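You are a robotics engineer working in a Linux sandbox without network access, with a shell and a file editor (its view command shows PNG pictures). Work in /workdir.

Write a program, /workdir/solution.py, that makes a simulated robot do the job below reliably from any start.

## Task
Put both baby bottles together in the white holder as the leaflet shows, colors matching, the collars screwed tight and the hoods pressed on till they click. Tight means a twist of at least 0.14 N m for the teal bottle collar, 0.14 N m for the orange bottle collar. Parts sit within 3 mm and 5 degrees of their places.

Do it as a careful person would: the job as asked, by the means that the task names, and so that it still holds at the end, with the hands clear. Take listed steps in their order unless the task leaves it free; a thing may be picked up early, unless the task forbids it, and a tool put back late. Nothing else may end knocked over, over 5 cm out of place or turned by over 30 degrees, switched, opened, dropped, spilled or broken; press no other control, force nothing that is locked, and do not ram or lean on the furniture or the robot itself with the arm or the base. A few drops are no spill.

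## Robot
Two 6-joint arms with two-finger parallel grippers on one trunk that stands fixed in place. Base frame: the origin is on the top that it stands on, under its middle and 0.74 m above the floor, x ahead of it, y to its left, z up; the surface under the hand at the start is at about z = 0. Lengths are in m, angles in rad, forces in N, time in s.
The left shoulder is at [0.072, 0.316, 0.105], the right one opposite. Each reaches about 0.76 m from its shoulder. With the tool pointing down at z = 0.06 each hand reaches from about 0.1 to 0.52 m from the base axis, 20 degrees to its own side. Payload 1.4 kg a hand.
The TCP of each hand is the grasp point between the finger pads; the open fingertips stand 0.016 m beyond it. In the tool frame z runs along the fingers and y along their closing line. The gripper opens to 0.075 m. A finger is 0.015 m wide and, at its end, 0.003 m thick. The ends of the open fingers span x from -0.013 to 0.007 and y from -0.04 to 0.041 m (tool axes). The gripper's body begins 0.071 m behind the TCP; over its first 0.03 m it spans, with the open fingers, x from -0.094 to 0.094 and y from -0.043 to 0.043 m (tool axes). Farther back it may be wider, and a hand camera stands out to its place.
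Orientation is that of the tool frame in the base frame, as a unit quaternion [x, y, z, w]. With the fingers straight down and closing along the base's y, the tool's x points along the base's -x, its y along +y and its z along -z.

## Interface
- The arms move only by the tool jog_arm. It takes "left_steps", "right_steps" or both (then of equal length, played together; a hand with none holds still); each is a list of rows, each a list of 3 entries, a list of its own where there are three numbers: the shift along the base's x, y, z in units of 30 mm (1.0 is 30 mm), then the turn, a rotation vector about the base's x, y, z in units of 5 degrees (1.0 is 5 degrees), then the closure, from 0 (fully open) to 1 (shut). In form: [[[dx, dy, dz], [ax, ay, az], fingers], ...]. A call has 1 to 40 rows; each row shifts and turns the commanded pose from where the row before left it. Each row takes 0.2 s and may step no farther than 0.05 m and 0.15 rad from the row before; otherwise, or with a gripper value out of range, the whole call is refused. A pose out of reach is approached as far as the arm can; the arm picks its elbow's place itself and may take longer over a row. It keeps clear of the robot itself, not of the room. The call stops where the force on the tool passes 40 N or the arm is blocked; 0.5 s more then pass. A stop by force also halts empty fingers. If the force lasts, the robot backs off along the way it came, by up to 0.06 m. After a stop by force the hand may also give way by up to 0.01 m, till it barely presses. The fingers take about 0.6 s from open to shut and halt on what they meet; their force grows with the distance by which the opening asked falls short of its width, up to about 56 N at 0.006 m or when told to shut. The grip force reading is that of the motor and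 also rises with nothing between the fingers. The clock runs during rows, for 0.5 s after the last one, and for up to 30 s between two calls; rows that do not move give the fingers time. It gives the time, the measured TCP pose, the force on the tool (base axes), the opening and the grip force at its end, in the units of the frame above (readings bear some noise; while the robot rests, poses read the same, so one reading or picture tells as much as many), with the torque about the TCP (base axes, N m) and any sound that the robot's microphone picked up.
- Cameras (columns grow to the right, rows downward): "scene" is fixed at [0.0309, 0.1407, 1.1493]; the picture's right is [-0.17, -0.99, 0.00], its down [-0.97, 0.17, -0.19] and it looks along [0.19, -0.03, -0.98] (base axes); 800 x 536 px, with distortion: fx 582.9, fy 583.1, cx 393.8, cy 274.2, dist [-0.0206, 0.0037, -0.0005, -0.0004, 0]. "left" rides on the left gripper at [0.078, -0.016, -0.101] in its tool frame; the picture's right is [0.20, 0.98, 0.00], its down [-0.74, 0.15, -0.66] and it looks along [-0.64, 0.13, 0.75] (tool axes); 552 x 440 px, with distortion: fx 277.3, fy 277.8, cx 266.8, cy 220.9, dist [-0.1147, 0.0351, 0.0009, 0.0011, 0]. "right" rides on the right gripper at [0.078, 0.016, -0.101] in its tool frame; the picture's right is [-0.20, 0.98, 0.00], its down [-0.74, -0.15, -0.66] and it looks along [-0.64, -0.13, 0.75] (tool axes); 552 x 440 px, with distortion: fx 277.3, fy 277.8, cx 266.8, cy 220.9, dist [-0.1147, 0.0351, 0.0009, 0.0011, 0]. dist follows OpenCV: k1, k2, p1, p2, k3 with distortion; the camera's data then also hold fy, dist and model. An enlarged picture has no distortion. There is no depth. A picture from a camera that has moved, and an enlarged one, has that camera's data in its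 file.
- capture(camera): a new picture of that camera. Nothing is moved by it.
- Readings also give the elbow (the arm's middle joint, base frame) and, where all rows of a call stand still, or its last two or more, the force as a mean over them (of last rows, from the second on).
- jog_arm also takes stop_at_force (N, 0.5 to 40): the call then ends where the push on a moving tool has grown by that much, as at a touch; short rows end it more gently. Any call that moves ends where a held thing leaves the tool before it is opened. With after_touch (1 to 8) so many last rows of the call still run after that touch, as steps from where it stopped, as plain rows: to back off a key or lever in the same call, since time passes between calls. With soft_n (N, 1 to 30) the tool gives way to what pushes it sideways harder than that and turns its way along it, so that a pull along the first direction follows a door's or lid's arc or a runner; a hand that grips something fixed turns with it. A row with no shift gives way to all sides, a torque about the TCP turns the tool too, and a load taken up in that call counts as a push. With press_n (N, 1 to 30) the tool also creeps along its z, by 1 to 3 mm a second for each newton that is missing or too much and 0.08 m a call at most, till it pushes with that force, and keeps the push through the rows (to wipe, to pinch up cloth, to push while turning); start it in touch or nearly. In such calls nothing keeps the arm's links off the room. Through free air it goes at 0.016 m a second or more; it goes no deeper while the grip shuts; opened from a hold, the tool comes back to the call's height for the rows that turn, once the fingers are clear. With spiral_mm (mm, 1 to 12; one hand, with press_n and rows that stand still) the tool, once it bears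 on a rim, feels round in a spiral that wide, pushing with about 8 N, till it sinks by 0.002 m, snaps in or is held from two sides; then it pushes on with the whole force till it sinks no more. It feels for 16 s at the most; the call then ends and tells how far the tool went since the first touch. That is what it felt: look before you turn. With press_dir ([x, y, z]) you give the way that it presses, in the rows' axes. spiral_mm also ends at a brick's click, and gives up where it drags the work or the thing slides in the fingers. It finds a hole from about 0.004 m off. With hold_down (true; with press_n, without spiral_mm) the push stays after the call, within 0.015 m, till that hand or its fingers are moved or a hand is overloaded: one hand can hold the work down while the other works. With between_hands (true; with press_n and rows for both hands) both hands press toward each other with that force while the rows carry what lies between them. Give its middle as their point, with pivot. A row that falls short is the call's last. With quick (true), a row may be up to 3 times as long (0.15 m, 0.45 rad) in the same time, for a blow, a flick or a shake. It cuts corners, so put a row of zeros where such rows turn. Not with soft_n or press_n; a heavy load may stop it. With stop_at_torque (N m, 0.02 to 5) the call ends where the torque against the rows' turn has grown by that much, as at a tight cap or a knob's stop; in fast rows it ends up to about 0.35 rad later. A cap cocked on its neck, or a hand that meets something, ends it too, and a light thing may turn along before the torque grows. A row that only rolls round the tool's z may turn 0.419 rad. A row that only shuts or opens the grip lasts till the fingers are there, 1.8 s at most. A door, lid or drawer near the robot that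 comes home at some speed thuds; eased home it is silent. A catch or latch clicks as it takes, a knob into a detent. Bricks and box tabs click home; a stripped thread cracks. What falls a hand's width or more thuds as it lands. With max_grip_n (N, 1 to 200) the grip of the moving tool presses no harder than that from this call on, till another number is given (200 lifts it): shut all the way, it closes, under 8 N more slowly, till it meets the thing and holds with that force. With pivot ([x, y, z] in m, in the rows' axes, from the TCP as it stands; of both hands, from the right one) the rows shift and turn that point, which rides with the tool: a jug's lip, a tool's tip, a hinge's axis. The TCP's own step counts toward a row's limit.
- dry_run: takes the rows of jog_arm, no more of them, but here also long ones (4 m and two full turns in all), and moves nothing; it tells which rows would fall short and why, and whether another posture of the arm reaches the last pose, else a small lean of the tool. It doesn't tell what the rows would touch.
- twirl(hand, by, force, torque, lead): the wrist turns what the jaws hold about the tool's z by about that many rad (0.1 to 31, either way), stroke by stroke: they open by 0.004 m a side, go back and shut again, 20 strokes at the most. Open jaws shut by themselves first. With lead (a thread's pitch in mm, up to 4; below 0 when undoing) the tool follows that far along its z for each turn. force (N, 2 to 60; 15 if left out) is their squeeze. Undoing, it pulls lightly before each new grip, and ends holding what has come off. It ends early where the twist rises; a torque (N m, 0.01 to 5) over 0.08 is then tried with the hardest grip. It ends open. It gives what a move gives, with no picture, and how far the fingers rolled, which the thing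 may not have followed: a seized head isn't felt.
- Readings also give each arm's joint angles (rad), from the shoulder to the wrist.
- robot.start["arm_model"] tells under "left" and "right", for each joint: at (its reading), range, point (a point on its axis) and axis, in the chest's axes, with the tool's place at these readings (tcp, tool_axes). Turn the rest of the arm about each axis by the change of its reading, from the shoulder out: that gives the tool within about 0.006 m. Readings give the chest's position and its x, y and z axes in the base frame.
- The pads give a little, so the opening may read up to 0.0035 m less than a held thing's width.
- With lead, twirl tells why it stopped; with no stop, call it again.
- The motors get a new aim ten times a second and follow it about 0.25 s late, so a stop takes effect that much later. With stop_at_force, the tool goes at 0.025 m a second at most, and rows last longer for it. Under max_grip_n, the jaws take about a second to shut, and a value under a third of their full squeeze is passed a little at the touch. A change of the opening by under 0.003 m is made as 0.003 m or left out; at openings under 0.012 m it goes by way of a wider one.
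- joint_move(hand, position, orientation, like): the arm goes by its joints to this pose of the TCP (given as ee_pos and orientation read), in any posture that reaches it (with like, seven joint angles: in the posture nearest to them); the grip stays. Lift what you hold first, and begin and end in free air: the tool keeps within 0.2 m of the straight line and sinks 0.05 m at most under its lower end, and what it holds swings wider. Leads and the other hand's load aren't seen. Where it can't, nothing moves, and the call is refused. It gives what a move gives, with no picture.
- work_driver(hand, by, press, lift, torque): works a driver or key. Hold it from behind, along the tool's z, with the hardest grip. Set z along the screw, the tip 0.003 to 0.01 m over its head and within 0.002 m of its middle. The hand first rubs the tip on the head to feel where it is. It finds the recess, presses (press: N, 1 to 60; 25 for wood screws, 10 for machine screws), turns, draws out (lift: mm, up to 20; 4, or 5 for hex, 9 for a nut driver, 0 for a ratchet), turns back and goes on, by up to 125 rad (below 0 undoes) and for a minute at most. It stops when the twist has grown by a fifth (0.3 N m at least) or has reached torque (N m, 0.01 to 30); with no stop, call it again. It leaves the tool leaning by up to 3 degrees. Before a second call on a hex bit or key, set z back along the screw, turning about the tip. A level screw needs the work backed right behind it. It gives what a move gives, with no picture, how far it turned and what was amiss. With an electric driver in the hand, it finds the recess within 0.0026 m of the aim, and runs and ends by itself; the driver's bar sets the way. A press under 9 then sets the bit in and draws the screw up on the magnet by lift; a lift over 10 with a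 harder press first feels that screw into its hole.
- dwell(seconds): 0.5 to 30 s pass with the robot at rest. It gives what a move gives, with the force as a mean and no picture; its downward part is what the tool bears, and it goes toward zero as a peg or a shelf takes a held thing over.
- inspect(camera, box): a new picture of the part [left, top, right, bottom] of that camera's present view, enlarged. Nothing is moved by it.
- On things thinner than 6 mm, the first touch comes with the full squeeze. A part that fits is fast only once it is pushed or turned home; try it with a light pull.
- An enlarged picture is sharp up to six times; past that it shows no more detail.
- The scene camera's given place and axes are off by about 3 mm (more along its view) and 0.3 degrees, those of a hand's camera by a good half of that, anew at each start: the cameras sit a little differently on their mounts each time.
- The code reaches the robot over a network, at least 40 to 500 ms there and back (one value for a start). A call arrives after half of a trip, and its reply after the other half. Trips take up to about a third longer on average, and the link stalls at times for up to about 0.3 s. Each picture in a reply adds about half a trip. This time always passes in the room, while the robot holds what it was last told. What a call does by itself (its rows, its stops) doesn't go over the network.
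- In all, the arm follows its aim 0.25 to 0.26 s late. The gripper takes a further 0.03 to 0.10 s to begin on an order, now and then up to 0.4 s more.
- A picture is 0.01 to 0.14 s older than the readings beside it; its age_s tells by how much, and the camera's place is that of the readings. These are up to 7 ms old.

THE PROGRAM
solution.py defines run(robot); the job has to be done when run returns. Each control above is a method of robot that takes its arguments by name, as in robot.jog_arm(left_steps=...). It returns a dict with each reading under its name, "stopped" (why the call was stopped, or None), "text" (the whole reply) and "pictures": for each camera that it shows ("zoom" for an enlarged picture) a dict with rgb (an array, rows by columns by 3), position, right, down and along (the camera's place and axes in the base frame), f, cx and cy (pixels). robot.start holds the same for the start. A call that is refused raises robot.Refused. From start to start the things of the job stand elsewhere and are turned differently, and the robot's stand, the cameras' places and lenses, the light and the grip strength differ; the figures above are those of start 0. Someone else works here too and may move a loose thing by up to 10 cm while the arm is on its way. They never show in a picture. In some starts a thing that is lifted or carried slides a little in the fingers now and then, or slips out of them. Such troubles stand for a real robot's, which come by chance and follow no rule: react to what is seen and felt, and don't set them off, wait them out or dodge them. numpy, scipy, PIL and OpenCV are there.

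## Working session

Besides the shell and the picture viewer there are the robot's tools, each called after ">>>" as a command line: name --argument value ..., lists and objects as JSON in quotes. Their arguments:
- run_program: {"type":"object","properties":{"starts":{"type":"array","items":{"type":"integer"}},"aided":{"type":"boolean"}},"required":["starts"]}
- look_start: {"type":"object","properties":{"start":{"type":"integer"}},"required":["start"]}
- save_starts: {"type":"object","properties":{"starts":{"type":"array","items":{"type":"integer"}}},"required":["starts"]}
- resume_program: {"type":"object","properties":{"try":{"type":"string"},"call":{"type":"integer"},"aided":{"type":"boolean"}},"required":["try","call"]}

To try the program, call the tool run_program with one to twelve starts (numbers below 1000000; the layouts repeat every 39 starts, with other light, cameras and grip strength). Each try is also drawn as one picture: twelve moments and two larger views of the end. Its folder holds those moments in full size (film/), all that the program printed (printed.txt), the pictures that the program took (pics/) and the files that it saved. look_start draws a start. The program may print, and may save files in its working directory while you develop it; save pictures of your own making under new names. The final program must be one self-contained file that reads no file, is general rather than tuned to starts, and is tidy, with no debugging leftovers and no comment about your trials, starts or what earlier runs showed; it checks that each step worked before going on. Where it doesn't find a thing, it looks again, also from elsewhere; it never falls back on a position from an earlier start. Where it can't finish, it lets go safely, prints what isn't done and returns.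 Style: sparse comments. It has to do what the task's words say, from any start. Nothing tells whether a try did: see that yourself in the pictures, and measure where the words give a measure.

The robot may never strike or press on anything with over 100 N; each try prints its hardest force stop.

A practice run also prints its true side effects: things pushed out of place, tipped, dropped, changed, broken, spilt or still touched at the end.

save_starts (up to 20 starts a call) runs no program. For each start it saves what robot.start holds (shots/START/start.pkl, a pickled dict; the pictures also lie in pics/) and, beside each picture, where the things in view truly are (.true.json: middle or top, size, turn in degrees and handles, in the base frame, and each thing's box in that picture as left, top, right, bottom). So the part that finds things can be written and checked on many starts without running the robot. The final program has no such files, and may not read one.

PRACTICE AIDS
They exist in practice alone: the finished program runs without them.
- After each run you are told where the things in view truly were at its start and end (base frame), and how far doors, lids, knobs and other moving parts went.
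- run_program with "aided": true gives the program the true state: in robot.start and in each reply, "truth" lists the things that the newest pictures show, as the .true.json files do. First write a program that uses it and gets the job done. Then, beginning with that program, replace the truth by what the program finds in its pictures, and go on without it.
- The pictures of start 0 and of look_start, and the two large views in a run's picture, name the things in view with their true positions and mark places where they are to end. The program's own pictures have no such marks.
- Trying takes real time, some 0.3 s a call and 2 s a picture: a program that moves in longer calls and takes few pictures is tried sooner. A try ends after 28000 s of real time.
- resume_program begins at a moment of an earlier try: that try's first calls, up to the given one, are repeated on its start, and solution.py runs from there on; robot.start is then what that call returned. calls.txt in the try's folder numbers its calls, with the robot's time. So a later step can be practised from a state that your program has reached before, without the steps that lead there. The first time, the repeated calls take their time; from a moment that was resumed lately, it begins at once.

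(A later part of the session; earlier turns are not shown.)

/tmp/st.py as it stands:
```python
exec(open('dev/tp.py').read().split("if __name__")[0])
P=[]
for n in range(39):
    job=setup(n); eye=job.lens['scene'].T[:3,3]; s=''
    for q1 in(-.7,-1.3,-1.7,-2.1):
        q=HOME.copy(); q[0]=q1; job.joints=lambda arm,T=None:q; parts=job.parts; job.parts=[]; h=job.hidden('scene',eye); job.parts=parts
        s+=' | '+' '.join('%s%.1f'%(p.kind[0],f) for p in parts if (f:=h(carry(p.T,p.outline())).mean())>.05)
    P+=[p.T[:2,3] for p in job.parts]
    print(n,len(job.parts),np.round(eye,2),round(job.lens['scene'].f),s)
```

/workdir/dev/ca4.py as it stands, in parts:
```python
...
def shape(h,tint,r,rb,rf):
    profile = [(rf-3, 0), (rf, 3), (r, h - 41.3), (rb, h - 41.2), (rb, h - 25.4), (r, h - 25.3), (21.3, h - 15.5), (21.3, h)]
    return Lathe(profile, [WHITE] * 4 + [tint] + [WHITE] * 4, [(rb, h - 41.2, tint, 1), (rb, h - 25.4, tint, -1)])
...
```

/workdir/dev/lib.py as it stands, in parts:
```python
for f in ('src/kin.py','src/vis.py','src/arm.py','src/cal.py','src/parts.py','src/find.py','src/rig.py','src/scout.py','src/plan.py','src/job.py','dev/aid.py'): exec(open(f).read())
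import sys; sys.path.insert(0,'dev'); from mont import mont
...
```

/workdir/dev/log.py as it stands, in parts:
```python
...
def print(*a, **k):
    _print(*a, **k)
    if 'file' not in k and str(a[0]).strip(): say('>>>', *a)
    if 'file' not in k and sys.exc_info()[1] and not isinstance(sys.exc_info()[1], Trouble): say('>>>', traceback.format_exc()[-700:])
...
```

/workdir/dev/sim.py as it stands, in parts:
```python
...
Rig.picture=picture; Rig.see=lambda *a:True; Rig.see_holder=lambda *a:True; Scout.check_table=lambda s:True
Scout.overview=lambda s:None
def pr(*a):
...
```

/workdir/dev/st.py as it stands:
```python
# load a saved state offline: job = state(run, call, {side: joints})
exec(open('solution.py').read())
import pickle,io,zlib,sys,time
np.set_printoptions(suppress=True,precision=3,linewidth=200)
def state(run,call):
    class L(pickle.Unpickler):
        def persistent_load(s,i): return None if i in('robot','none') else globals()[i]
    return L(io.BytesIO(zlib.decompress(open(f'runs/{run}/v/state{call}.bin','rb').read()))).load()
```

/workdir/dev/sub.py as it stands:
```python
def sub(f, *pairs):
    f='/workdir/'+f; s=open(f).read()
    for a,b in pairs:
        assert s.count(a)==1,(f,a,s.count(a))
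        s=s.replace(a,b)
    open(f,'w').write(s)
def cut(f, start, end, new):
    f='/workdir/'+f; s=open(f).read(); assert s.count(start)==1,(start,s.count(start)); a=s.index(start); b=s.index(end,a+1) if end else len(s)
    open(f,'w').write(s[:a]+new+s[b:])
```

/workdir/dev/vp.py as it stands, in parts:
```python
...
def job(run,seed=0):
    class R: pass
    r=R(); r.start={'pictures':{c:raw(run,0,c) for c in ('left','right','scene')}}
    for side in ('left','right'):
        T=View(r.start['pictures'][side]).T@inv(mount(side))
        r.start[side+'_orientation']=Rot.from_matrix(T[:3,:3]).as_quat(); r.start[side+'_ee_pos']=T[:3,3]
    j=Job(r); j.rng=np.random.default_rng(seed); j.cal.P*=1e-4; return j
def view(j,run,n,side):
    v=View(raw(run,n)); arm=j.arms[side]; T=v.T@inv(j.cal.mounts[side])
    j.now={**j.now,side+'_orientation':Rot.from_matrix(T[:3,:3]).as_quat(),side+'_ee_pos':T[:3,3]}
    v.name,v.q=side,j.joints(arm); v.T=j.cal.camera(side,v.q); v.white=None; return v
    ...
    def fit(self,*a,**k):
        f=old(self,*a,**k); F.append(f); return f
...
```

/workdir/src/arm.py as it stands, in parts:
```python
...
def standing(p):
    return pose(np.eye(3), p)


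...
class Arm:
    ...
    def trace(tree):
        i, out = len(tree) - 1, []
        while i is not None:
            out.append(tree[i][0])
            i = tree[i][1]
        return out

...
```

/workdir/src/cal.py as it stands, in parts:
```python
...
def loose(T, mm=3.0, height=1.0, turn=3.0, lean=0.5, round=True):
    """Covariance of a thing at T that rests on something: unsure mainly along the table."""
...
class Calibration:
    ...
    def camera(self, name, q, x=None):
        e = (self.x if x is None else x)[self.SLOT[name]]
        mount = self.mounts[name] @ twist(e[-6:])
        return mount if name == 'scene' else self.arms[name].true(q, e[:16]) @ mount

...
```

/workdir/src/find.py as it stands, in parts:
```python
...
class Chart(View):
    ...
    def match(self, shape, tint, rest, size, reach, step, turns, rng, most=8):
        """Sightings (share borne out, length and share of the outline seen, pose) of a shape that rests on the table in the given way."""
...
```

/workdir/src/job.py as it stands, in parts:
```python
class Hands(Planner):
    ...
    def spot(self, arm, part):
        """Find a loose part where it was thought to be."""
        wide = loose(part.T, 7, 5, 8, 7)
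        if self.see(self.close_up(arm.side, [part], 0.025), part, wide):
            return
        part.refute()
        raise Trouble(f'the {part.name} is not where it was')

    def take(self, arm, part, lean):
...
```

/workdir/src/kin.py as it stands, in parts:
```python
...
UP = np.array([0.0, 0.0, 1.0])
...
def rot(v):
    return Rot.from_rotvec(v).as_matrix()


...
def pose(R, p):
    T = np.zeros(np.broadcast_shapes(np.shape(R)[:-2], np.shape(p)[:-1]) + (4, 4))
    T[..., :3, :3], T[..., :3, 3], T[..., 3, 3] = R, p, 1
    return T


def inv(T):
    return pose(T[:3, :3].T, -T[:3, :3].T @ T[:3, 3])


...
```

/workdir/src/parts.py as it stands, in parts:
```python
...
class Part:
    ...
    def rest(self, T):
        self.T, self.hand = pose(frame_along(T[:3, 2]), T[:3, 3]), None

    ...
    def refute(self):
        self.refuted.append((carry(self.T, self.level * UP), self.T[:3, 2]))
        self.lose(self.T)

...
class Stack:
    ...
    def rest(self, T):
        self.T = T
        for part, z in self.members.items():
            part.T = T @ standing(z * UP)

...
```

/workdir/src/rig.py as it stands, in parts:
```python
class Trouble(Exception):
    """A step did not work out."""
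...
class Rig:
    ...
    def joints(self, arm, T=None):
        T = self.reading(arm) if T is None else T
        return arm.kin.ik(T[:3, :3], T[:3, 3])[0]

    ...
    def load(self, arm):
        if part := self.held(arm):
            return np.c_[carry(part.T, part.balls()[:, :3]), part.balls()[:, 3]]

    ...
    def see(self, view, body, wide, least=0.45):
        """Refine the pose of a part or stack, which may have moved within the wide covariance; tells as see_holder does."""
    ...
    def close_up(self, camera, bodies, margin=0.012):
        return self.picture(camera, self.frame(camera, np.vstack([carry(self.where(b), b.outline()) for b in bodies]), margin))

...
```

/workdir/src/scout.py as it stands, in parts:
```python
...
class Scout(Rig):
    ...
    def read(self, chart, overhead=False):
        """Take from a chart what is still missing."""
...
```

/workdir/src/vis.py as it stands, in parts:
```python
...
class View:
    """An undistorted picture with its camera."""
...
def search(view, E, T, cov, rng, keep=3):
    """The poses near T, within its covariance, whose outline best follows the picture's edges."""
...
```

```bash
cd /workdir && ./mk; grep -v "leaflets\|holder v" runs/051_start159/trace.txt | cut -c1-170
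```

```text
 105  348 survey
 110  359  overview
 125  384   read chart1 2s h1.00 s0.93 others 9 missing: [] guess: ['orange collar(378,-792)']
 125  384    + orange collar (370,201,10) t0 err(-9,7,-0) T180
 125  384    + orange hood (234,-501,24) t0 err(-6,2,0) T0
 127  397 >>> FLIP orange collar 2 0.7469498114926607 left 0.6981317007977318
 127  397 take L orange collar 0.70
 132  405  see orange collar v13 l True  q0.32/1.00 q0.46/1.00 (377,193,11) t8 err(-2,-1,1) T180
 138  414  lower True (-0.1,0.7,-0.8) [-1. -1.  2.]
 140  417  shut 54.0
 143  421  see orange collar v15 l False  q0.47/0.90 q0.47/0.89 (377,193,51) t8 err(-2,-2,1) T180 in(0.2,0.0,7.5) -40
 143  421  see orange collar v15 l True  q0.45/0.90 q0.46/0.89 (378,193,51) t7 err(-1,-2,1) T180 in(-0.3,0.4,8.3) -39
 143  421 set_down L orange collar (341,304,35)
 146  430  see orange collar v16 l False  q0.48/0.89 q0.49/0.89 (336,296,66) t89 err(-8,-0,-5) T98 in(-0.3,0.4,8.3) -39
 146  430  see orange collar v16 l True  q0.48/0.89 q0.49/0.88 (336,296,65) t89 err(-8,-0,-6) T98 in(-0.9,0.5,9.0) -39
 150  435  lower True (-0.2,-0.1,0.4) [-0.  1.  2.]
 154  441 survey
 159  453  overview
 175  479   read chart2 1s h1.00 s0.93 others 9 missing: [] guess: ['orange collar(374,-791)']
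 175  479    + orange collar (369,324,10) t0 err(-7,7,-0) T180
 177  491 >>> FLIP orange collar 2 0.8853886058529263 left 0.6981317007977318
 177  491 take L orange collar 0.70
 182  498  see orange collar v29 l True  q0.32/1.00 q0.48/1.00 (376,325,11) t9 err(0,8,1) T180
 188  507  lower True (-1.1,-0.1,-0.5) [-1. -1.  3.]
 191  511  shut 54.7
 194  515  see orange collar v31 l False  q0.32/0.93 q0.32/0.94 (376,324,51) t9 err(-2,9,1) T180 in(0.8,0.0,7.0) -40
 194  515  see orange collar v31 l False  q0.31/0.95 q0.32/0.95 (376,324,51) t9 err(-2,9,1) T180 in(0.8,0.0,7.0) -40
 194  515 >>> Trouble the orange collar does not show in the fingers
 194  515 set_aside L orange collar
 200  529  lower True (0.6,-1.1,2.4) [-1. -1.  4.]
 204  534 survey
 209  545 plan orange collar _
 209  545  -> 0.70 L 0.52 (304,-141,0) w0.056
 209  545 take L orange collar 0.52
 214  560  see orange collar v34 l False  q0.42/1.00 q0.44/1.00 (381,295,13) t1 err(-6,-5,3) T180
 214  560 >>> Trouble the orange collar is not where it was
 216  564 survey
 221  574  overview
 237  601   read chart3 1s h1.00 s0.93 others 7 missing: [] guess: ['orange collar(364,-796)']
 237  601    + orange collar (377,302,10) t180 err(-10,2,-0) T180
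 239  612 plan orange collar _
 239  612  -> 0.07 L -2.27 (351,314,73) w0.056
 239  612 >>> PLAN -0.9999995913638103 0.07027195573662576 -2.2689280275926285 True
 239  612 take L orange collar -2.27
 243  620  see orange collar v47 l True  q0.88/1.00 q0.88/1.00 (380,301,10) t180 err(-7,1,0) T180
 249  629  lower True (0.5,-0.2,0.3) [-1. -0.  1.]
 250  631  shut 55.5
 253  634  see orange collar v49 l True  q0.87/0.94 q0.89/0.94 (382,301,42) t180 err(-7,3,-0) T180 in(-0.7,-0.4,9.9) 130
 253  634 set_down L orange collar (351,314,73)
 256  644  see orange collar v50 l True  q0.93/0.92 (353,306,108) t60 err(-6,3,1) T60 in(-0.9,-0.4,10.2) 130
 260  649  lower True (0.4,-0.1,0.0) [ 2.  4. -2.]
 262  652 >>> FLIP orange collar 2 0.8122600819660197 left 0.6981317007977318
 262  652 take L orange collar 0.70
 266  663  see orange collar v51 l True  q0.90/1.00 (344,338,10) t0 err(-8,1,-0) T0
 269  666  see orange collar v52 l True  q0.94/1.00 (344,340,10) t0 err(-8,3,-0) T0
 275  674  lower True (-0.6,-0.2,0.2) [2. 0. 0.]
 276  676  shut 55.1
 279  680  see orange collar v54 l True  q0.94/0.91 (344,339,47) t0 err(-7,3,-1) T0 in(-0.6,-0.3,8.4) -40
 279  680 set_down L orange collar (322,314,35)
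 282  688  see orange collar v55 l True  q0.87/0.91 q0.87/0.91 (321,304,65) t90 err(-7,1,1) T89 in(-0.7,-0.3,8.6) -40
 286  693  lower True (-0.1,0.3,-0.9) [-0.  0.  2.]
 290  699 survey
 295  710  overview
 311  737   read chart4 1s h1.00 s0.93 others 8 missing: [] guess: ['orange collar(364,-796)']
 311  737    + orange collar (319,266,10) t0 err(-7,7,-0) T180
 313  748 >>> FLIP orange collar 2 0.8809966871838747 left 0.6981317007977318
 313  748 take L orange collar 0.70
 318  756  see orange collar v68 l True  q0.37/1.00 q0.46/1.00 (324,254,11) t8 err(-2,-5,1) T180
 321  760  see orange collar v69 l False  q0.45/1.00 q0.44/1.00 (324,254,11) t8 err(-2,-5,1) T180
 321  760 >>> Trouble the orange collar is not where it was
 323  763 survey
 328  774  overview
 344  800   read chart5 17s h1.00 s0.93 others 10 missing: [] guess: ['short bottle(281,-743)', 'orange collar(364,-796)', 'teal collar(366,-863)', 'teal collar(323,-870)
 344  800    + short bottle (199,118,45) t0 err(-9,2,-0) T0
 344  800    + short vent (31,-115,14) t78 err(-8,1,1) T79
 344  800    + teat (434,-211,19) t0 err(-2,-431,0) T0
 344  800    + orange collar (317,261,10) t180 err(-9,2,-0) T180
 344  800    + orange hood (234,-501,24) t0 err(-6,2,0) T0
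 344  800    + tall bottle (300,-7,70) t0 err(-8,2,-0) T0
 344  800    + tall vent (526,102,13) t83 err(-10,3,-0) T83
 344  800    + teat (427,223,19) t0 err(-9,3,-0) T0
 344  800    + teal collar (323,-558,10) t0 err(-7,3,-0) T0
 344  800    + teal hood (401,-392,24) t0 err(-8,2,-0) T0
 346  826 plan orange collar _
 346  826  -> 0.07 L -2.27 (422,315,73) w0.056
 346  826 >>> PLAN -0.9999995096948534 0.06891910820644215 -2.2689280275926285 True
 346  826 take L orange collar -2.27
 350  834  see orange collar v82 l True  q0.73/1.00 q0.73/1.00 (320,260,10) t180 err(-6,1,0) T180
 356  842  lower True (-0.2,0.1,0.3) [-1.  2.  1.]
 357  846  shut 55.1
 360  849  see orange collar v84 l True  q0.89/0.94 q0.89/0.94 (320,261,43) t180 err(-6,2,-0) T180 in(-0.1,-0.2,9.6) 130
 360  849 set_down L orange collar (422,315,73)
 363  859  see orange collar v85 l True  q0.95/0.92 (427,308,107) t61 err(-5,3,0) T61 in(-0.4,-0.3,10.0) 130
 367  864  lower True (-0.0,-0.0,-0.2) [-1. -0.  3.]
 369  867 >>> FLIP orange collar 2 0.8878314856893502 left 0.6981317007977318
 369  867 take L orange collar 0.70
 373  877  see orange collar v86 l True  q0.92/0.97 (400,336,10) t0 err(-8,1,-0) T0
 376  881  see orange collar v87 l True  q0.93/1.00 (400,337,10) t0 err(-8,2,-0) T0
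 382  889  lower True (0.4,0.3,0.2) [-0. -0.  2.]
 383  892  shut 53.6
 386  895  see orange collar v89 l True  q0.92/0.90 (400,337,46) t0 err(-7,2,-1) T0 in(-0.2,-0.3,7.8) -40
 386  895 set_down L orange collar (294,321,35)
 390  907  see orange collar v90 l True  q0.93/0.91 (288,329,65) t90 err(-6,3,0) T90 in(-0.2,-0.3,7.8) -40
 394  912  lower True (-0.7,-0.2,0.0) [-0.  0.  1.]
 398  918 survey
 403  929  overview
 419  955   read chart6 15s h1.00 s0.93 others 7 missing: [] guess: ['orange collar(364,-796)', 'teal collar(366,-863)', 'teal collar(323,-870)']
 419  955    + short bottle (199,118,45) t0 err(-9,2,-0) T0
 419  955    + short vent (31,-115,14) t78 err(-8,1,1) T79
 419  955    + teat (434,-211,19) t0 err(-2,-431,0) T0
 419  955    + orange collar (288,331,27) t90 err(-10,2,-1) T90
 419  955    + orange hood (234,-501,24) t0 err(-6,2,0) T0
 419  955    + tall bottle (300,-7,70) t0 err(-8,2,-0) T0
 419  955    + tall vent (526,102,13) t83 err(-10,3,-0) T83
 419  955    + teat (427,223,19) t0 err(-9,3,-0) T0
 419  955    + teal collar (323,-558,10) t0 err(-7,3,-0) T0
 419  955    + teal hood (401,-392,24) t0 err(-8,2,-0) T0
 421  979 plan orange collar _
 421  979  -> 1.29 L 1.05 None w0.056
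 421  979 >>> PLAN 0.0009815503620071125 1.2877181180957922 1.0471975511965976 False
 421  979 take L orange collar 1.05
 426  988  see orange collar v103 l True  q0.94/1.00 (291,331,27) t90 err(-7,2,-1) T90
 432  996  lower True (0.2,-0.3,-0.5) [-0. -0. -0.]
 433  999  shut 53.6
 436 1002  see orange collar v105 l True  q0.89/0.97 q0.89/0.97 (292,330,82) t90 err(-6,1,-1) T90 in(0.8,-0.2,7.8) -60
 436 1002 set_down L orange collar None
 437 1004 >>>                                                        ~~~~~~~~~~~~^^^^^^^^^^^^^^^^^^^^^^^^^^^^
  File "solution.py", line 2294, in <lambda>
    old = getattr(cls, name); setattr(cls, name, lambda self, *a, **k: f(old, self, *a, **k))
                                                                       ~^^^^^^^^^^^^^^^^^^^^
  File "solution.py", line 2367, in _
    r = old(self, *a, **k)
  File "solution.py", line 1974, in set_down
    axes = self.bring(arm, part, Seat(T, 0.03))
  File "solution.py", line 1956, in bring
    score, poses = self.ways_to_put(arm, part, seat, inv(part.T))
                   ~~~~~~~~~~~~~~~~^^^^^^^^^^^^^^^^^^^^^^^^^^^^^^
  File "solution.py", line 1780, in ways_to_put
    poses = seat.T @ SPINS
            ~~~~~~~^~~~~~~
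ValueError: matmul: Input operand 0 does not have enough dimensions (has 0, gufunc core with signature (n?,k),(k,m?)->(n?,m?) requires 1)

 437 1004 >>> f, *a, **k: f(old, self, *a, **k))
                                                                       ~^^^^^^^^^^^^^^^^^^^^
  File "solution.py", line 2367, in _
    r = old(self, *a, **k)
  File "solution.py", line 1974, in set_down
    axes = self.bring(arm, part, Seat(T, 0.03))
  File "solution.py", line 1956, in bring
    score, poses = self.ways_to_put(arm, part, seat, inv(part.T))
                   ~~~~~~~~~~~~~~~~^^^^^^^^^^^^^^^^^^^^^^^^^^^^^^
  File "solution.py", line 1780, in ways_to_put
    poses = seat.T @ SPINS
            ~~~~~~~^~~~~~~
ValueError: matmul: Input operand 0 does not have enough dimensions (has 0, gufunc core with signature (n?,k),(k,m?)->(n?,m?) requires 1)

 437 1004 end
```

```bash
cd /workdir && python - <<'EOF'
exec(open('dev/sub.py').read())
sub('src/job.py',('''        wide = loose(part.T, 7, 5, 8, 7)
        if self.see(self.close_up(arm.side, [part], 0.025), part, wide):
            return
        part.refute()
        raise Trouble(f'the {part.name} is not where it was')
''','''        view = self.close_up(arm.side, [part], 0.025)
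        if part.kind == 'collar':
            turned = part.T @ pose(rot([0, np.pi, 0]), part.shape.height * UP)
            given, other = (self.fit(view, part.shape, inv(view.T) @ T, loose(T, 8, 5, 8, 3), part).quality for T in (part.T, turned))
            if other > max(given + 0.2, 0.6):
                part.rest(turned)
                part.cov = loose(part.T, 4, 1, 4, 0.5)
                raise Trouble(f'the {part.name} lies the other way round')
        if not self.see(view, part, loose(part.T, 7, 5, 8, 7)):
            part.refute()
            raise Trouble(f'the {part.name} is not where it was')
'''))
EOF
./mk dev/log.py; ls runs/051_start159/pics | head -8; ls runs/051_start159/pics | wc -l; cat dev/vp.py | head -40
```

```text
190_zoom.json
190_zoom.png
196_zoom.json
196_zoom.png
197_zoom.json
197_zoom.png
201_zoom.json
201_zoom.png
212
# replay of watch() on the held vent's pictures of a clean run
exec(open('solution.py').read())
import json,glob,sys,os
sys.path.insert(0,'dev'); from mont import mont
np.set_printoptions(suppress=True,precision=1,linewidth=200)
def raw(run,n,cam=None):
    f=glob.glob(f'runs/{run}/pics/{n:03d}_{cam or "*"}.png')[0]; d=json.load(open(f[:-3]+'json')); d['rgb']=cv2.imread(f)[...,::-1].copy(); return d
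def mount(side):
    s=1 if side=='right' else -1
    u,_,vt=np.linalg.svd(np.array([[-0.20*s,0.98,0],[-0.74,-0.15*s,-0.66],[-0.64,-0.13*s,0.75]]).T)
    return pose(u@vt,[0.078,0.016*s,-0.101])
def job(run,seed=0):
    class R: pass
    r=R(); r.start={'pictures':{c:raw(run,0,c) for c in ('left','right','scene')}}
    for side in ('left','right'):
        T=View(r.start['pictures'][side]).T@inv(mount(side))
        r.start[side+'_orientation']=Rot.from_matrix(T[:3,:3]).as_quat(); r.start[side+'_ee_pos']=T[:3,3]
    j=Job(r); j.rng=np.random.default_rng(seed); j.cal.P*=1e-4; return j
def view(j,run,n,side):
    v=View(raw(run,n)); arm=j.arms[side]; T=v.T@inv(j.cal.mounts[side])
    j.now={**j.now,side+'_orientation':Rot.from_matrix(T[:3,:3]).as_quat(),side+'_ee_pos':T[:3,3]}
    v.name,v.q=side,j.joints(arm); v.T=j.cal.camera(side,v.q); v.white=None; return v
pitch=lambda T: np.degrees(np.arctan2(T[0,2],-T[2,2]))
if __name__=='__main__':
    run='047_start160'; ims=[]
    old=Rig.fit; F=[]
    def fit(self,*a,**k):
        f=old(self,*a,**k); F.append(f); return f
    Rig.fit=fit
    for seed in range(12):
        j=job(run,seed); arm=j.arms['right']; arm.opening=0.041; vent=j.stacks[1].parts[1]
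        vent.hand,vent.T,vent.cov=arm,inv(vent.grasp(0.,np.radians(50+seed%4))),vent.spread(1.2,.5,1.2,.7,1.5)
        s=''
        for n in (267,270):
            v=view(j,run,n,'right'); F.clear(); j.watch(arm,vent,v)
            s+=' | %d '%n+' '.join('q%.2f/%.2f p%.1f s%.0f'%(f.quality,f.seen,pitch(j.cal.mounts['right']@f.T),f.surprise) for f in F)+' -> %.1f'%pitch(vent.T)
        print(s)
        if seed<2:
            for f in F:
                im=v.rgb[...,::-1].copy()
```

```bash
cd /workdir && cat > dev/flipq.py <<'EOF'
exec(open('dev/st.py').read())
import glob,re,json
for run in sys.argv[1:]:
    L=open(f'runs/{run}/trace.txt').read().split('\n'); states=sorted(int(re.search(r'state(\d+)',f)[1]) for f in glob.glob(f'runs/{run}/v/state*.bin'))
    inside=False; out=[]
    for l in L:
        if re.search(r'take [LR] \w+ collar',l): inside=True
        if 'lower' in l or '>>>' in l: inside=False
        m=re.match(r'\s*(\d+).*see (\w+ collar) v\d+ ([lr]) .*?\((-?\d+),(-?\d+),(-?\d+)\) t(\d+) .*T(\d+)',l)
        if not(m and inside): continue
        c=int(m[1]); j=state(run,max(s for s in states if s<=c)); side={'l':'left','r':'right'}[m[3]]; arm=j.arms[side]
        f=glob.glob(f'runs/{run}/pics/{c+52*run.startswith("051"):03d}_*.png')[0]; d=json.load(open(f[:-3]+'json')); d['rgb']=cv2.imread(f)[...,::-1].copy()
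        v=View(d); T=v.T@inv(j.cal.mounts[side]); j.now={**j.now,side+'_orientation':Rot.from_matrix(T[:3,:3]).as_quat(),side+'_ee_pos':T[:3,3]}
        v.name,v.q=side,j.joints(arm); v.T=j.cal.camera(side,v.q); v.white=np.median(j.whites[side]) if j.whites[side] else None
        part=next(p for p in j.parts if p.name==m[2]); part.hand=None
        if 30<int(m[7])<150: continue
        P=standing([int(m[4])/1e3+.004,int(m[5])/1e3-.005,0]); flip=pose(rot([0,np.pi,0]),.02*UP); part.T=P
        q=[j.fit(v,part.shape,inv(v.T)@T,loose(T,8,5,8,3),part).quality for T in (P,P@flip)]
        out.append('T%s %.2f/%.2f'%(m[8],*q))
    print(run,' | '.join(out),flush=True)
EOF
OMP_NUM_THREADS=1 python dev/flipq.py 051_start159 $(ls runs | grep -E '^04[689]'); ./mk
```

```text
Traceback (most recent call last):
  File "/workdir/dev/flipq.py", line 12, in <module>
    f=glob.glob(f'runs/{run}/pics/{c+52*run.startswith("051"):03d}_*.png')[0]; d=json.load(open(f[:-3]+'json')); d['rgb']=cv2.imread(f)[...,::-1].copy()
      ~~~~~~~~~~~~~~~~~~~~~~~~~~~~~~~~~~~~~~~~~~~~~~~~~~~~~~~~~~~~~~~~~~~~^^^
IndexError: list index out of range
```

```bash
cd /workdir && ls runs/051_start159/pics/*.png | sed 's/.*\///' | head -24 | tr '\n' ' '; echo; grep -n "inspect\|capture" runs/051_start159/calls.txt | sed -n 30,60p | tr '\n' ' '; ls runs/049_start159/pics/*.png | sed 's/.*\///' | head -50 | tr '\n' ' '; grep -m3 "see orange collar" runs/049_start159/trace.txt
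```

```text
190_zoom.png 196_zoom.png 197_zoom.png 201_zoom.png 202_zoom.png 203_zoom.png 204_zoom.png 205_scene.png 209_zoom.png 210_zoom.png 211_zoom.png 212_zoom.png 213_scene.png 220_zoom.png 221_zoom.png 232_zoom.png 235_zoom.png 249_zoom.png 250_zoom.png 254_zoom.png 255_zoom.png 256_zoom.png 257_zoom.png 258_scene.png 
84:84 217.6 s inspect 85:85 218.3 s inspect 94:94 231.5 s inspect 106:106 250.3 s inspect 107:107 251.0 s inspect 110:110 258.1 s inspect 111:111 258.7 s inspect 112:112 259.4 s inspect 113:113 260.0 s inspect 114:114 260.5 s capture 118:118 275.8 s inspect 119:119 276.4 s inspect 120:120 277.0 s inspect 121:121 277.7 s inspect 122:122 278.4 s capture 129:129 295.8 s inspect 130:130 296.5 s inspect 139:139 309.6 s inspect 142:142 320.3 s inspect 150:150 330.2 s inspect 155:155 345.3 s inspect 161:161 359.1 s inspect 162:162 359.9 s inspect 165:165 366.9 s inspect 166:166 367.6 s inspect 167:167 368.1 s inspect 168:168 368.7 s inspect 169:169 369.4 s capture 173:173 384.8 s inspect 174:174 385.5 s inspect 175:175 386.1 s inspect 000_left.png 000_right.png 000_scene.png 011_zoom.png 012_zoom.png 013_zoom.png 014_zoom.png 015_scene.png 022_zoom.png 028_zoom.png 032_zoom.png 036_zoom.png 041_zoom.png 045_zoom.png 049_zoom.png 055_zoom.png 060_zoom.png 064_zoom.png 068_zoom.png 072_zoom.png 075_zoom.png 081_zoom.png 085_zoom.png 086_zoom.png 088_zoom.png 089_zoom.png 090_scene.png 095_zoom.png 096_zoom.png 097_zoom.png 098_zoom.png 099_scene.png 107_zoom.png 108_zoom.png 118_zoom.png 132_zoom.png 133_zoom.png 136_zoom.png 137_zoom.png 138_zoom.png 139_zoom.png 140_scene.png 145_zoom.png 146_zoom.png 147_zoom.png 148_zoom.png 149_scene.png 157_zoom.png 158_zoom.png 167_zoom.png   84  217  see orange collar v30 r True  q0.91/1.00 (157,-452,9) t0 err(-8,4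,-1) T0
  94  231  see orange collar v32 r True  q0.94/0.89 (158,-452,47) t0 err(-8,4,-1) T0 in(-0.8,0.1,6.3) 0
 129  294  see orange collar v45 r True  q0.87/1.00 q0.87/1.00 (170,-447,9) t0 err(-8,3,-1) T0
```

```bash
cd /workdir && python - <<'EOF'
s=open('dev/flipq.py').read()
s=s.replace("""f=glob.glob(f'runs/{run}/pics/{c+52*run.startswith("051"):03d}_*.png')[0]""","""f=sorted(glob.glob(f'runs/{run}/pics/*.png'),key=lambda f:int(f.split('/')[-1].split('_')[0]))[int(re.search(r' v(\\d+)',l)[1])+(0 if run.startswith('051') else 2)]""")
open('dev/flipq.py','w').write(s)
EOF
./mk dev/log.py; OMP_NUM_THREADS=1 python dev/flipq.py 051_start159 $(ls runs | grep -E '^04[689]'); ./mk
```

```text
051_start159 T180 0.45/0.87 | T180 0.44/0.78 | T180 0.39/0.83 | T180 0.41/0.87 | T0 0.91/0.46 | T0 0.94/0.37 | T180 0.44/0.89 | T180 0.36/0.87 | T180 0.50/0.72 | T0 0.92/0.41 | T0 0.93/0.37
046_start152 T0 0.95/0.50 | T0 0.93/0.47
046_start153 T0 0.85/0.48 | T0 0.97/0.37
046_start173 T0 0.90/0.50 | T0 0.94/0.35
046_start175 T0 0.85/0.40 | T0 0.97/0.39
046_start176 T0 0.96/0.39 | T0 0.95/0.39
046_start179 T0 0.90/0.39 | T0 0.95/0.57
046_start192 T0 0.78/0.33 | T0 0.90/0.47 | T0 0.89/0.42
046_start196 T0 0.88/0.45 | T0 0.97/0.36
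046_start197 T0 0.50/0.38 | T0 0.95/0.34
048_start160 T0 0.88/0.64 | T0 0.96/0.34
048_start169 T0 0.80/0.46 | T0 0.97/0.35
048_start170 
048_start171 T0 0.89/0.36 | T0 0.93/0.40
048_start172 T0 0.87/0.52 | T0 0.94/0.46
048_start174 T0 0.95/0.36 | T0 0.98/0.38 | T0 0.89/0.70 | T0 0.81/0.56
049_start159 T0 0.93/0.72 | T0 0.87/0.60 | T0 0.92/0.58 | T0 0.93/0.62 | T0 0.92/0.40 | T0 0.97/0.49
049_start162 T0 0.94/0.69 | T0 0.82/0.55 | T0 0.74/0.43 | T0 0.75/0.55 | T0 0.89/0.54 | T0 0.96/0.35
```

```bash
cd /workdir && sed -i 's/^Scout.overview=lambda s:None/Scout.overview=lambda s:None; V.T=np.eye(4); V.quality=.9; Rig.fit=lambda *a:V/' dev/sim.py && ./simall; export OMP_NUM_THREADS=1; (python dev/stress.py shift 8 25 70 > /tmp/a.txt 2>&1 & python dev/stress.py shift 29 53 > /tmp/b.txt 2>&1; wait); sort -n /tmp/a.txt /tmp/b.txt | cut -c1-500; ./mk; cp solution.py dev/solution_052.py; diff dev/solution_047.py solution.py | grep -c '^>'; awk 'length>140' solution.py | wc -l; ls runs | sed 's/.*start//' | sort -n | uniq | tail -32 | tr '\n' ' '
```

```text
39
8 420 calls 595s cpu 16s Both bottles are together.
25 381 calls 542s cpu 15s Both bottles are together.
29 427 calls 611s cpu 18s Both bottles are together.
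53 393 calls 557s cpu 18s Both bottles are together.
70 385 calls 536s cpu 12s Both bottles are together.
48
3
149 150 151 152 153 154 155 156 157 158 159 160 161 162 163 164 165 166 167 168 169 170 171 172 173 174 175 176 179 192 196 197 
```

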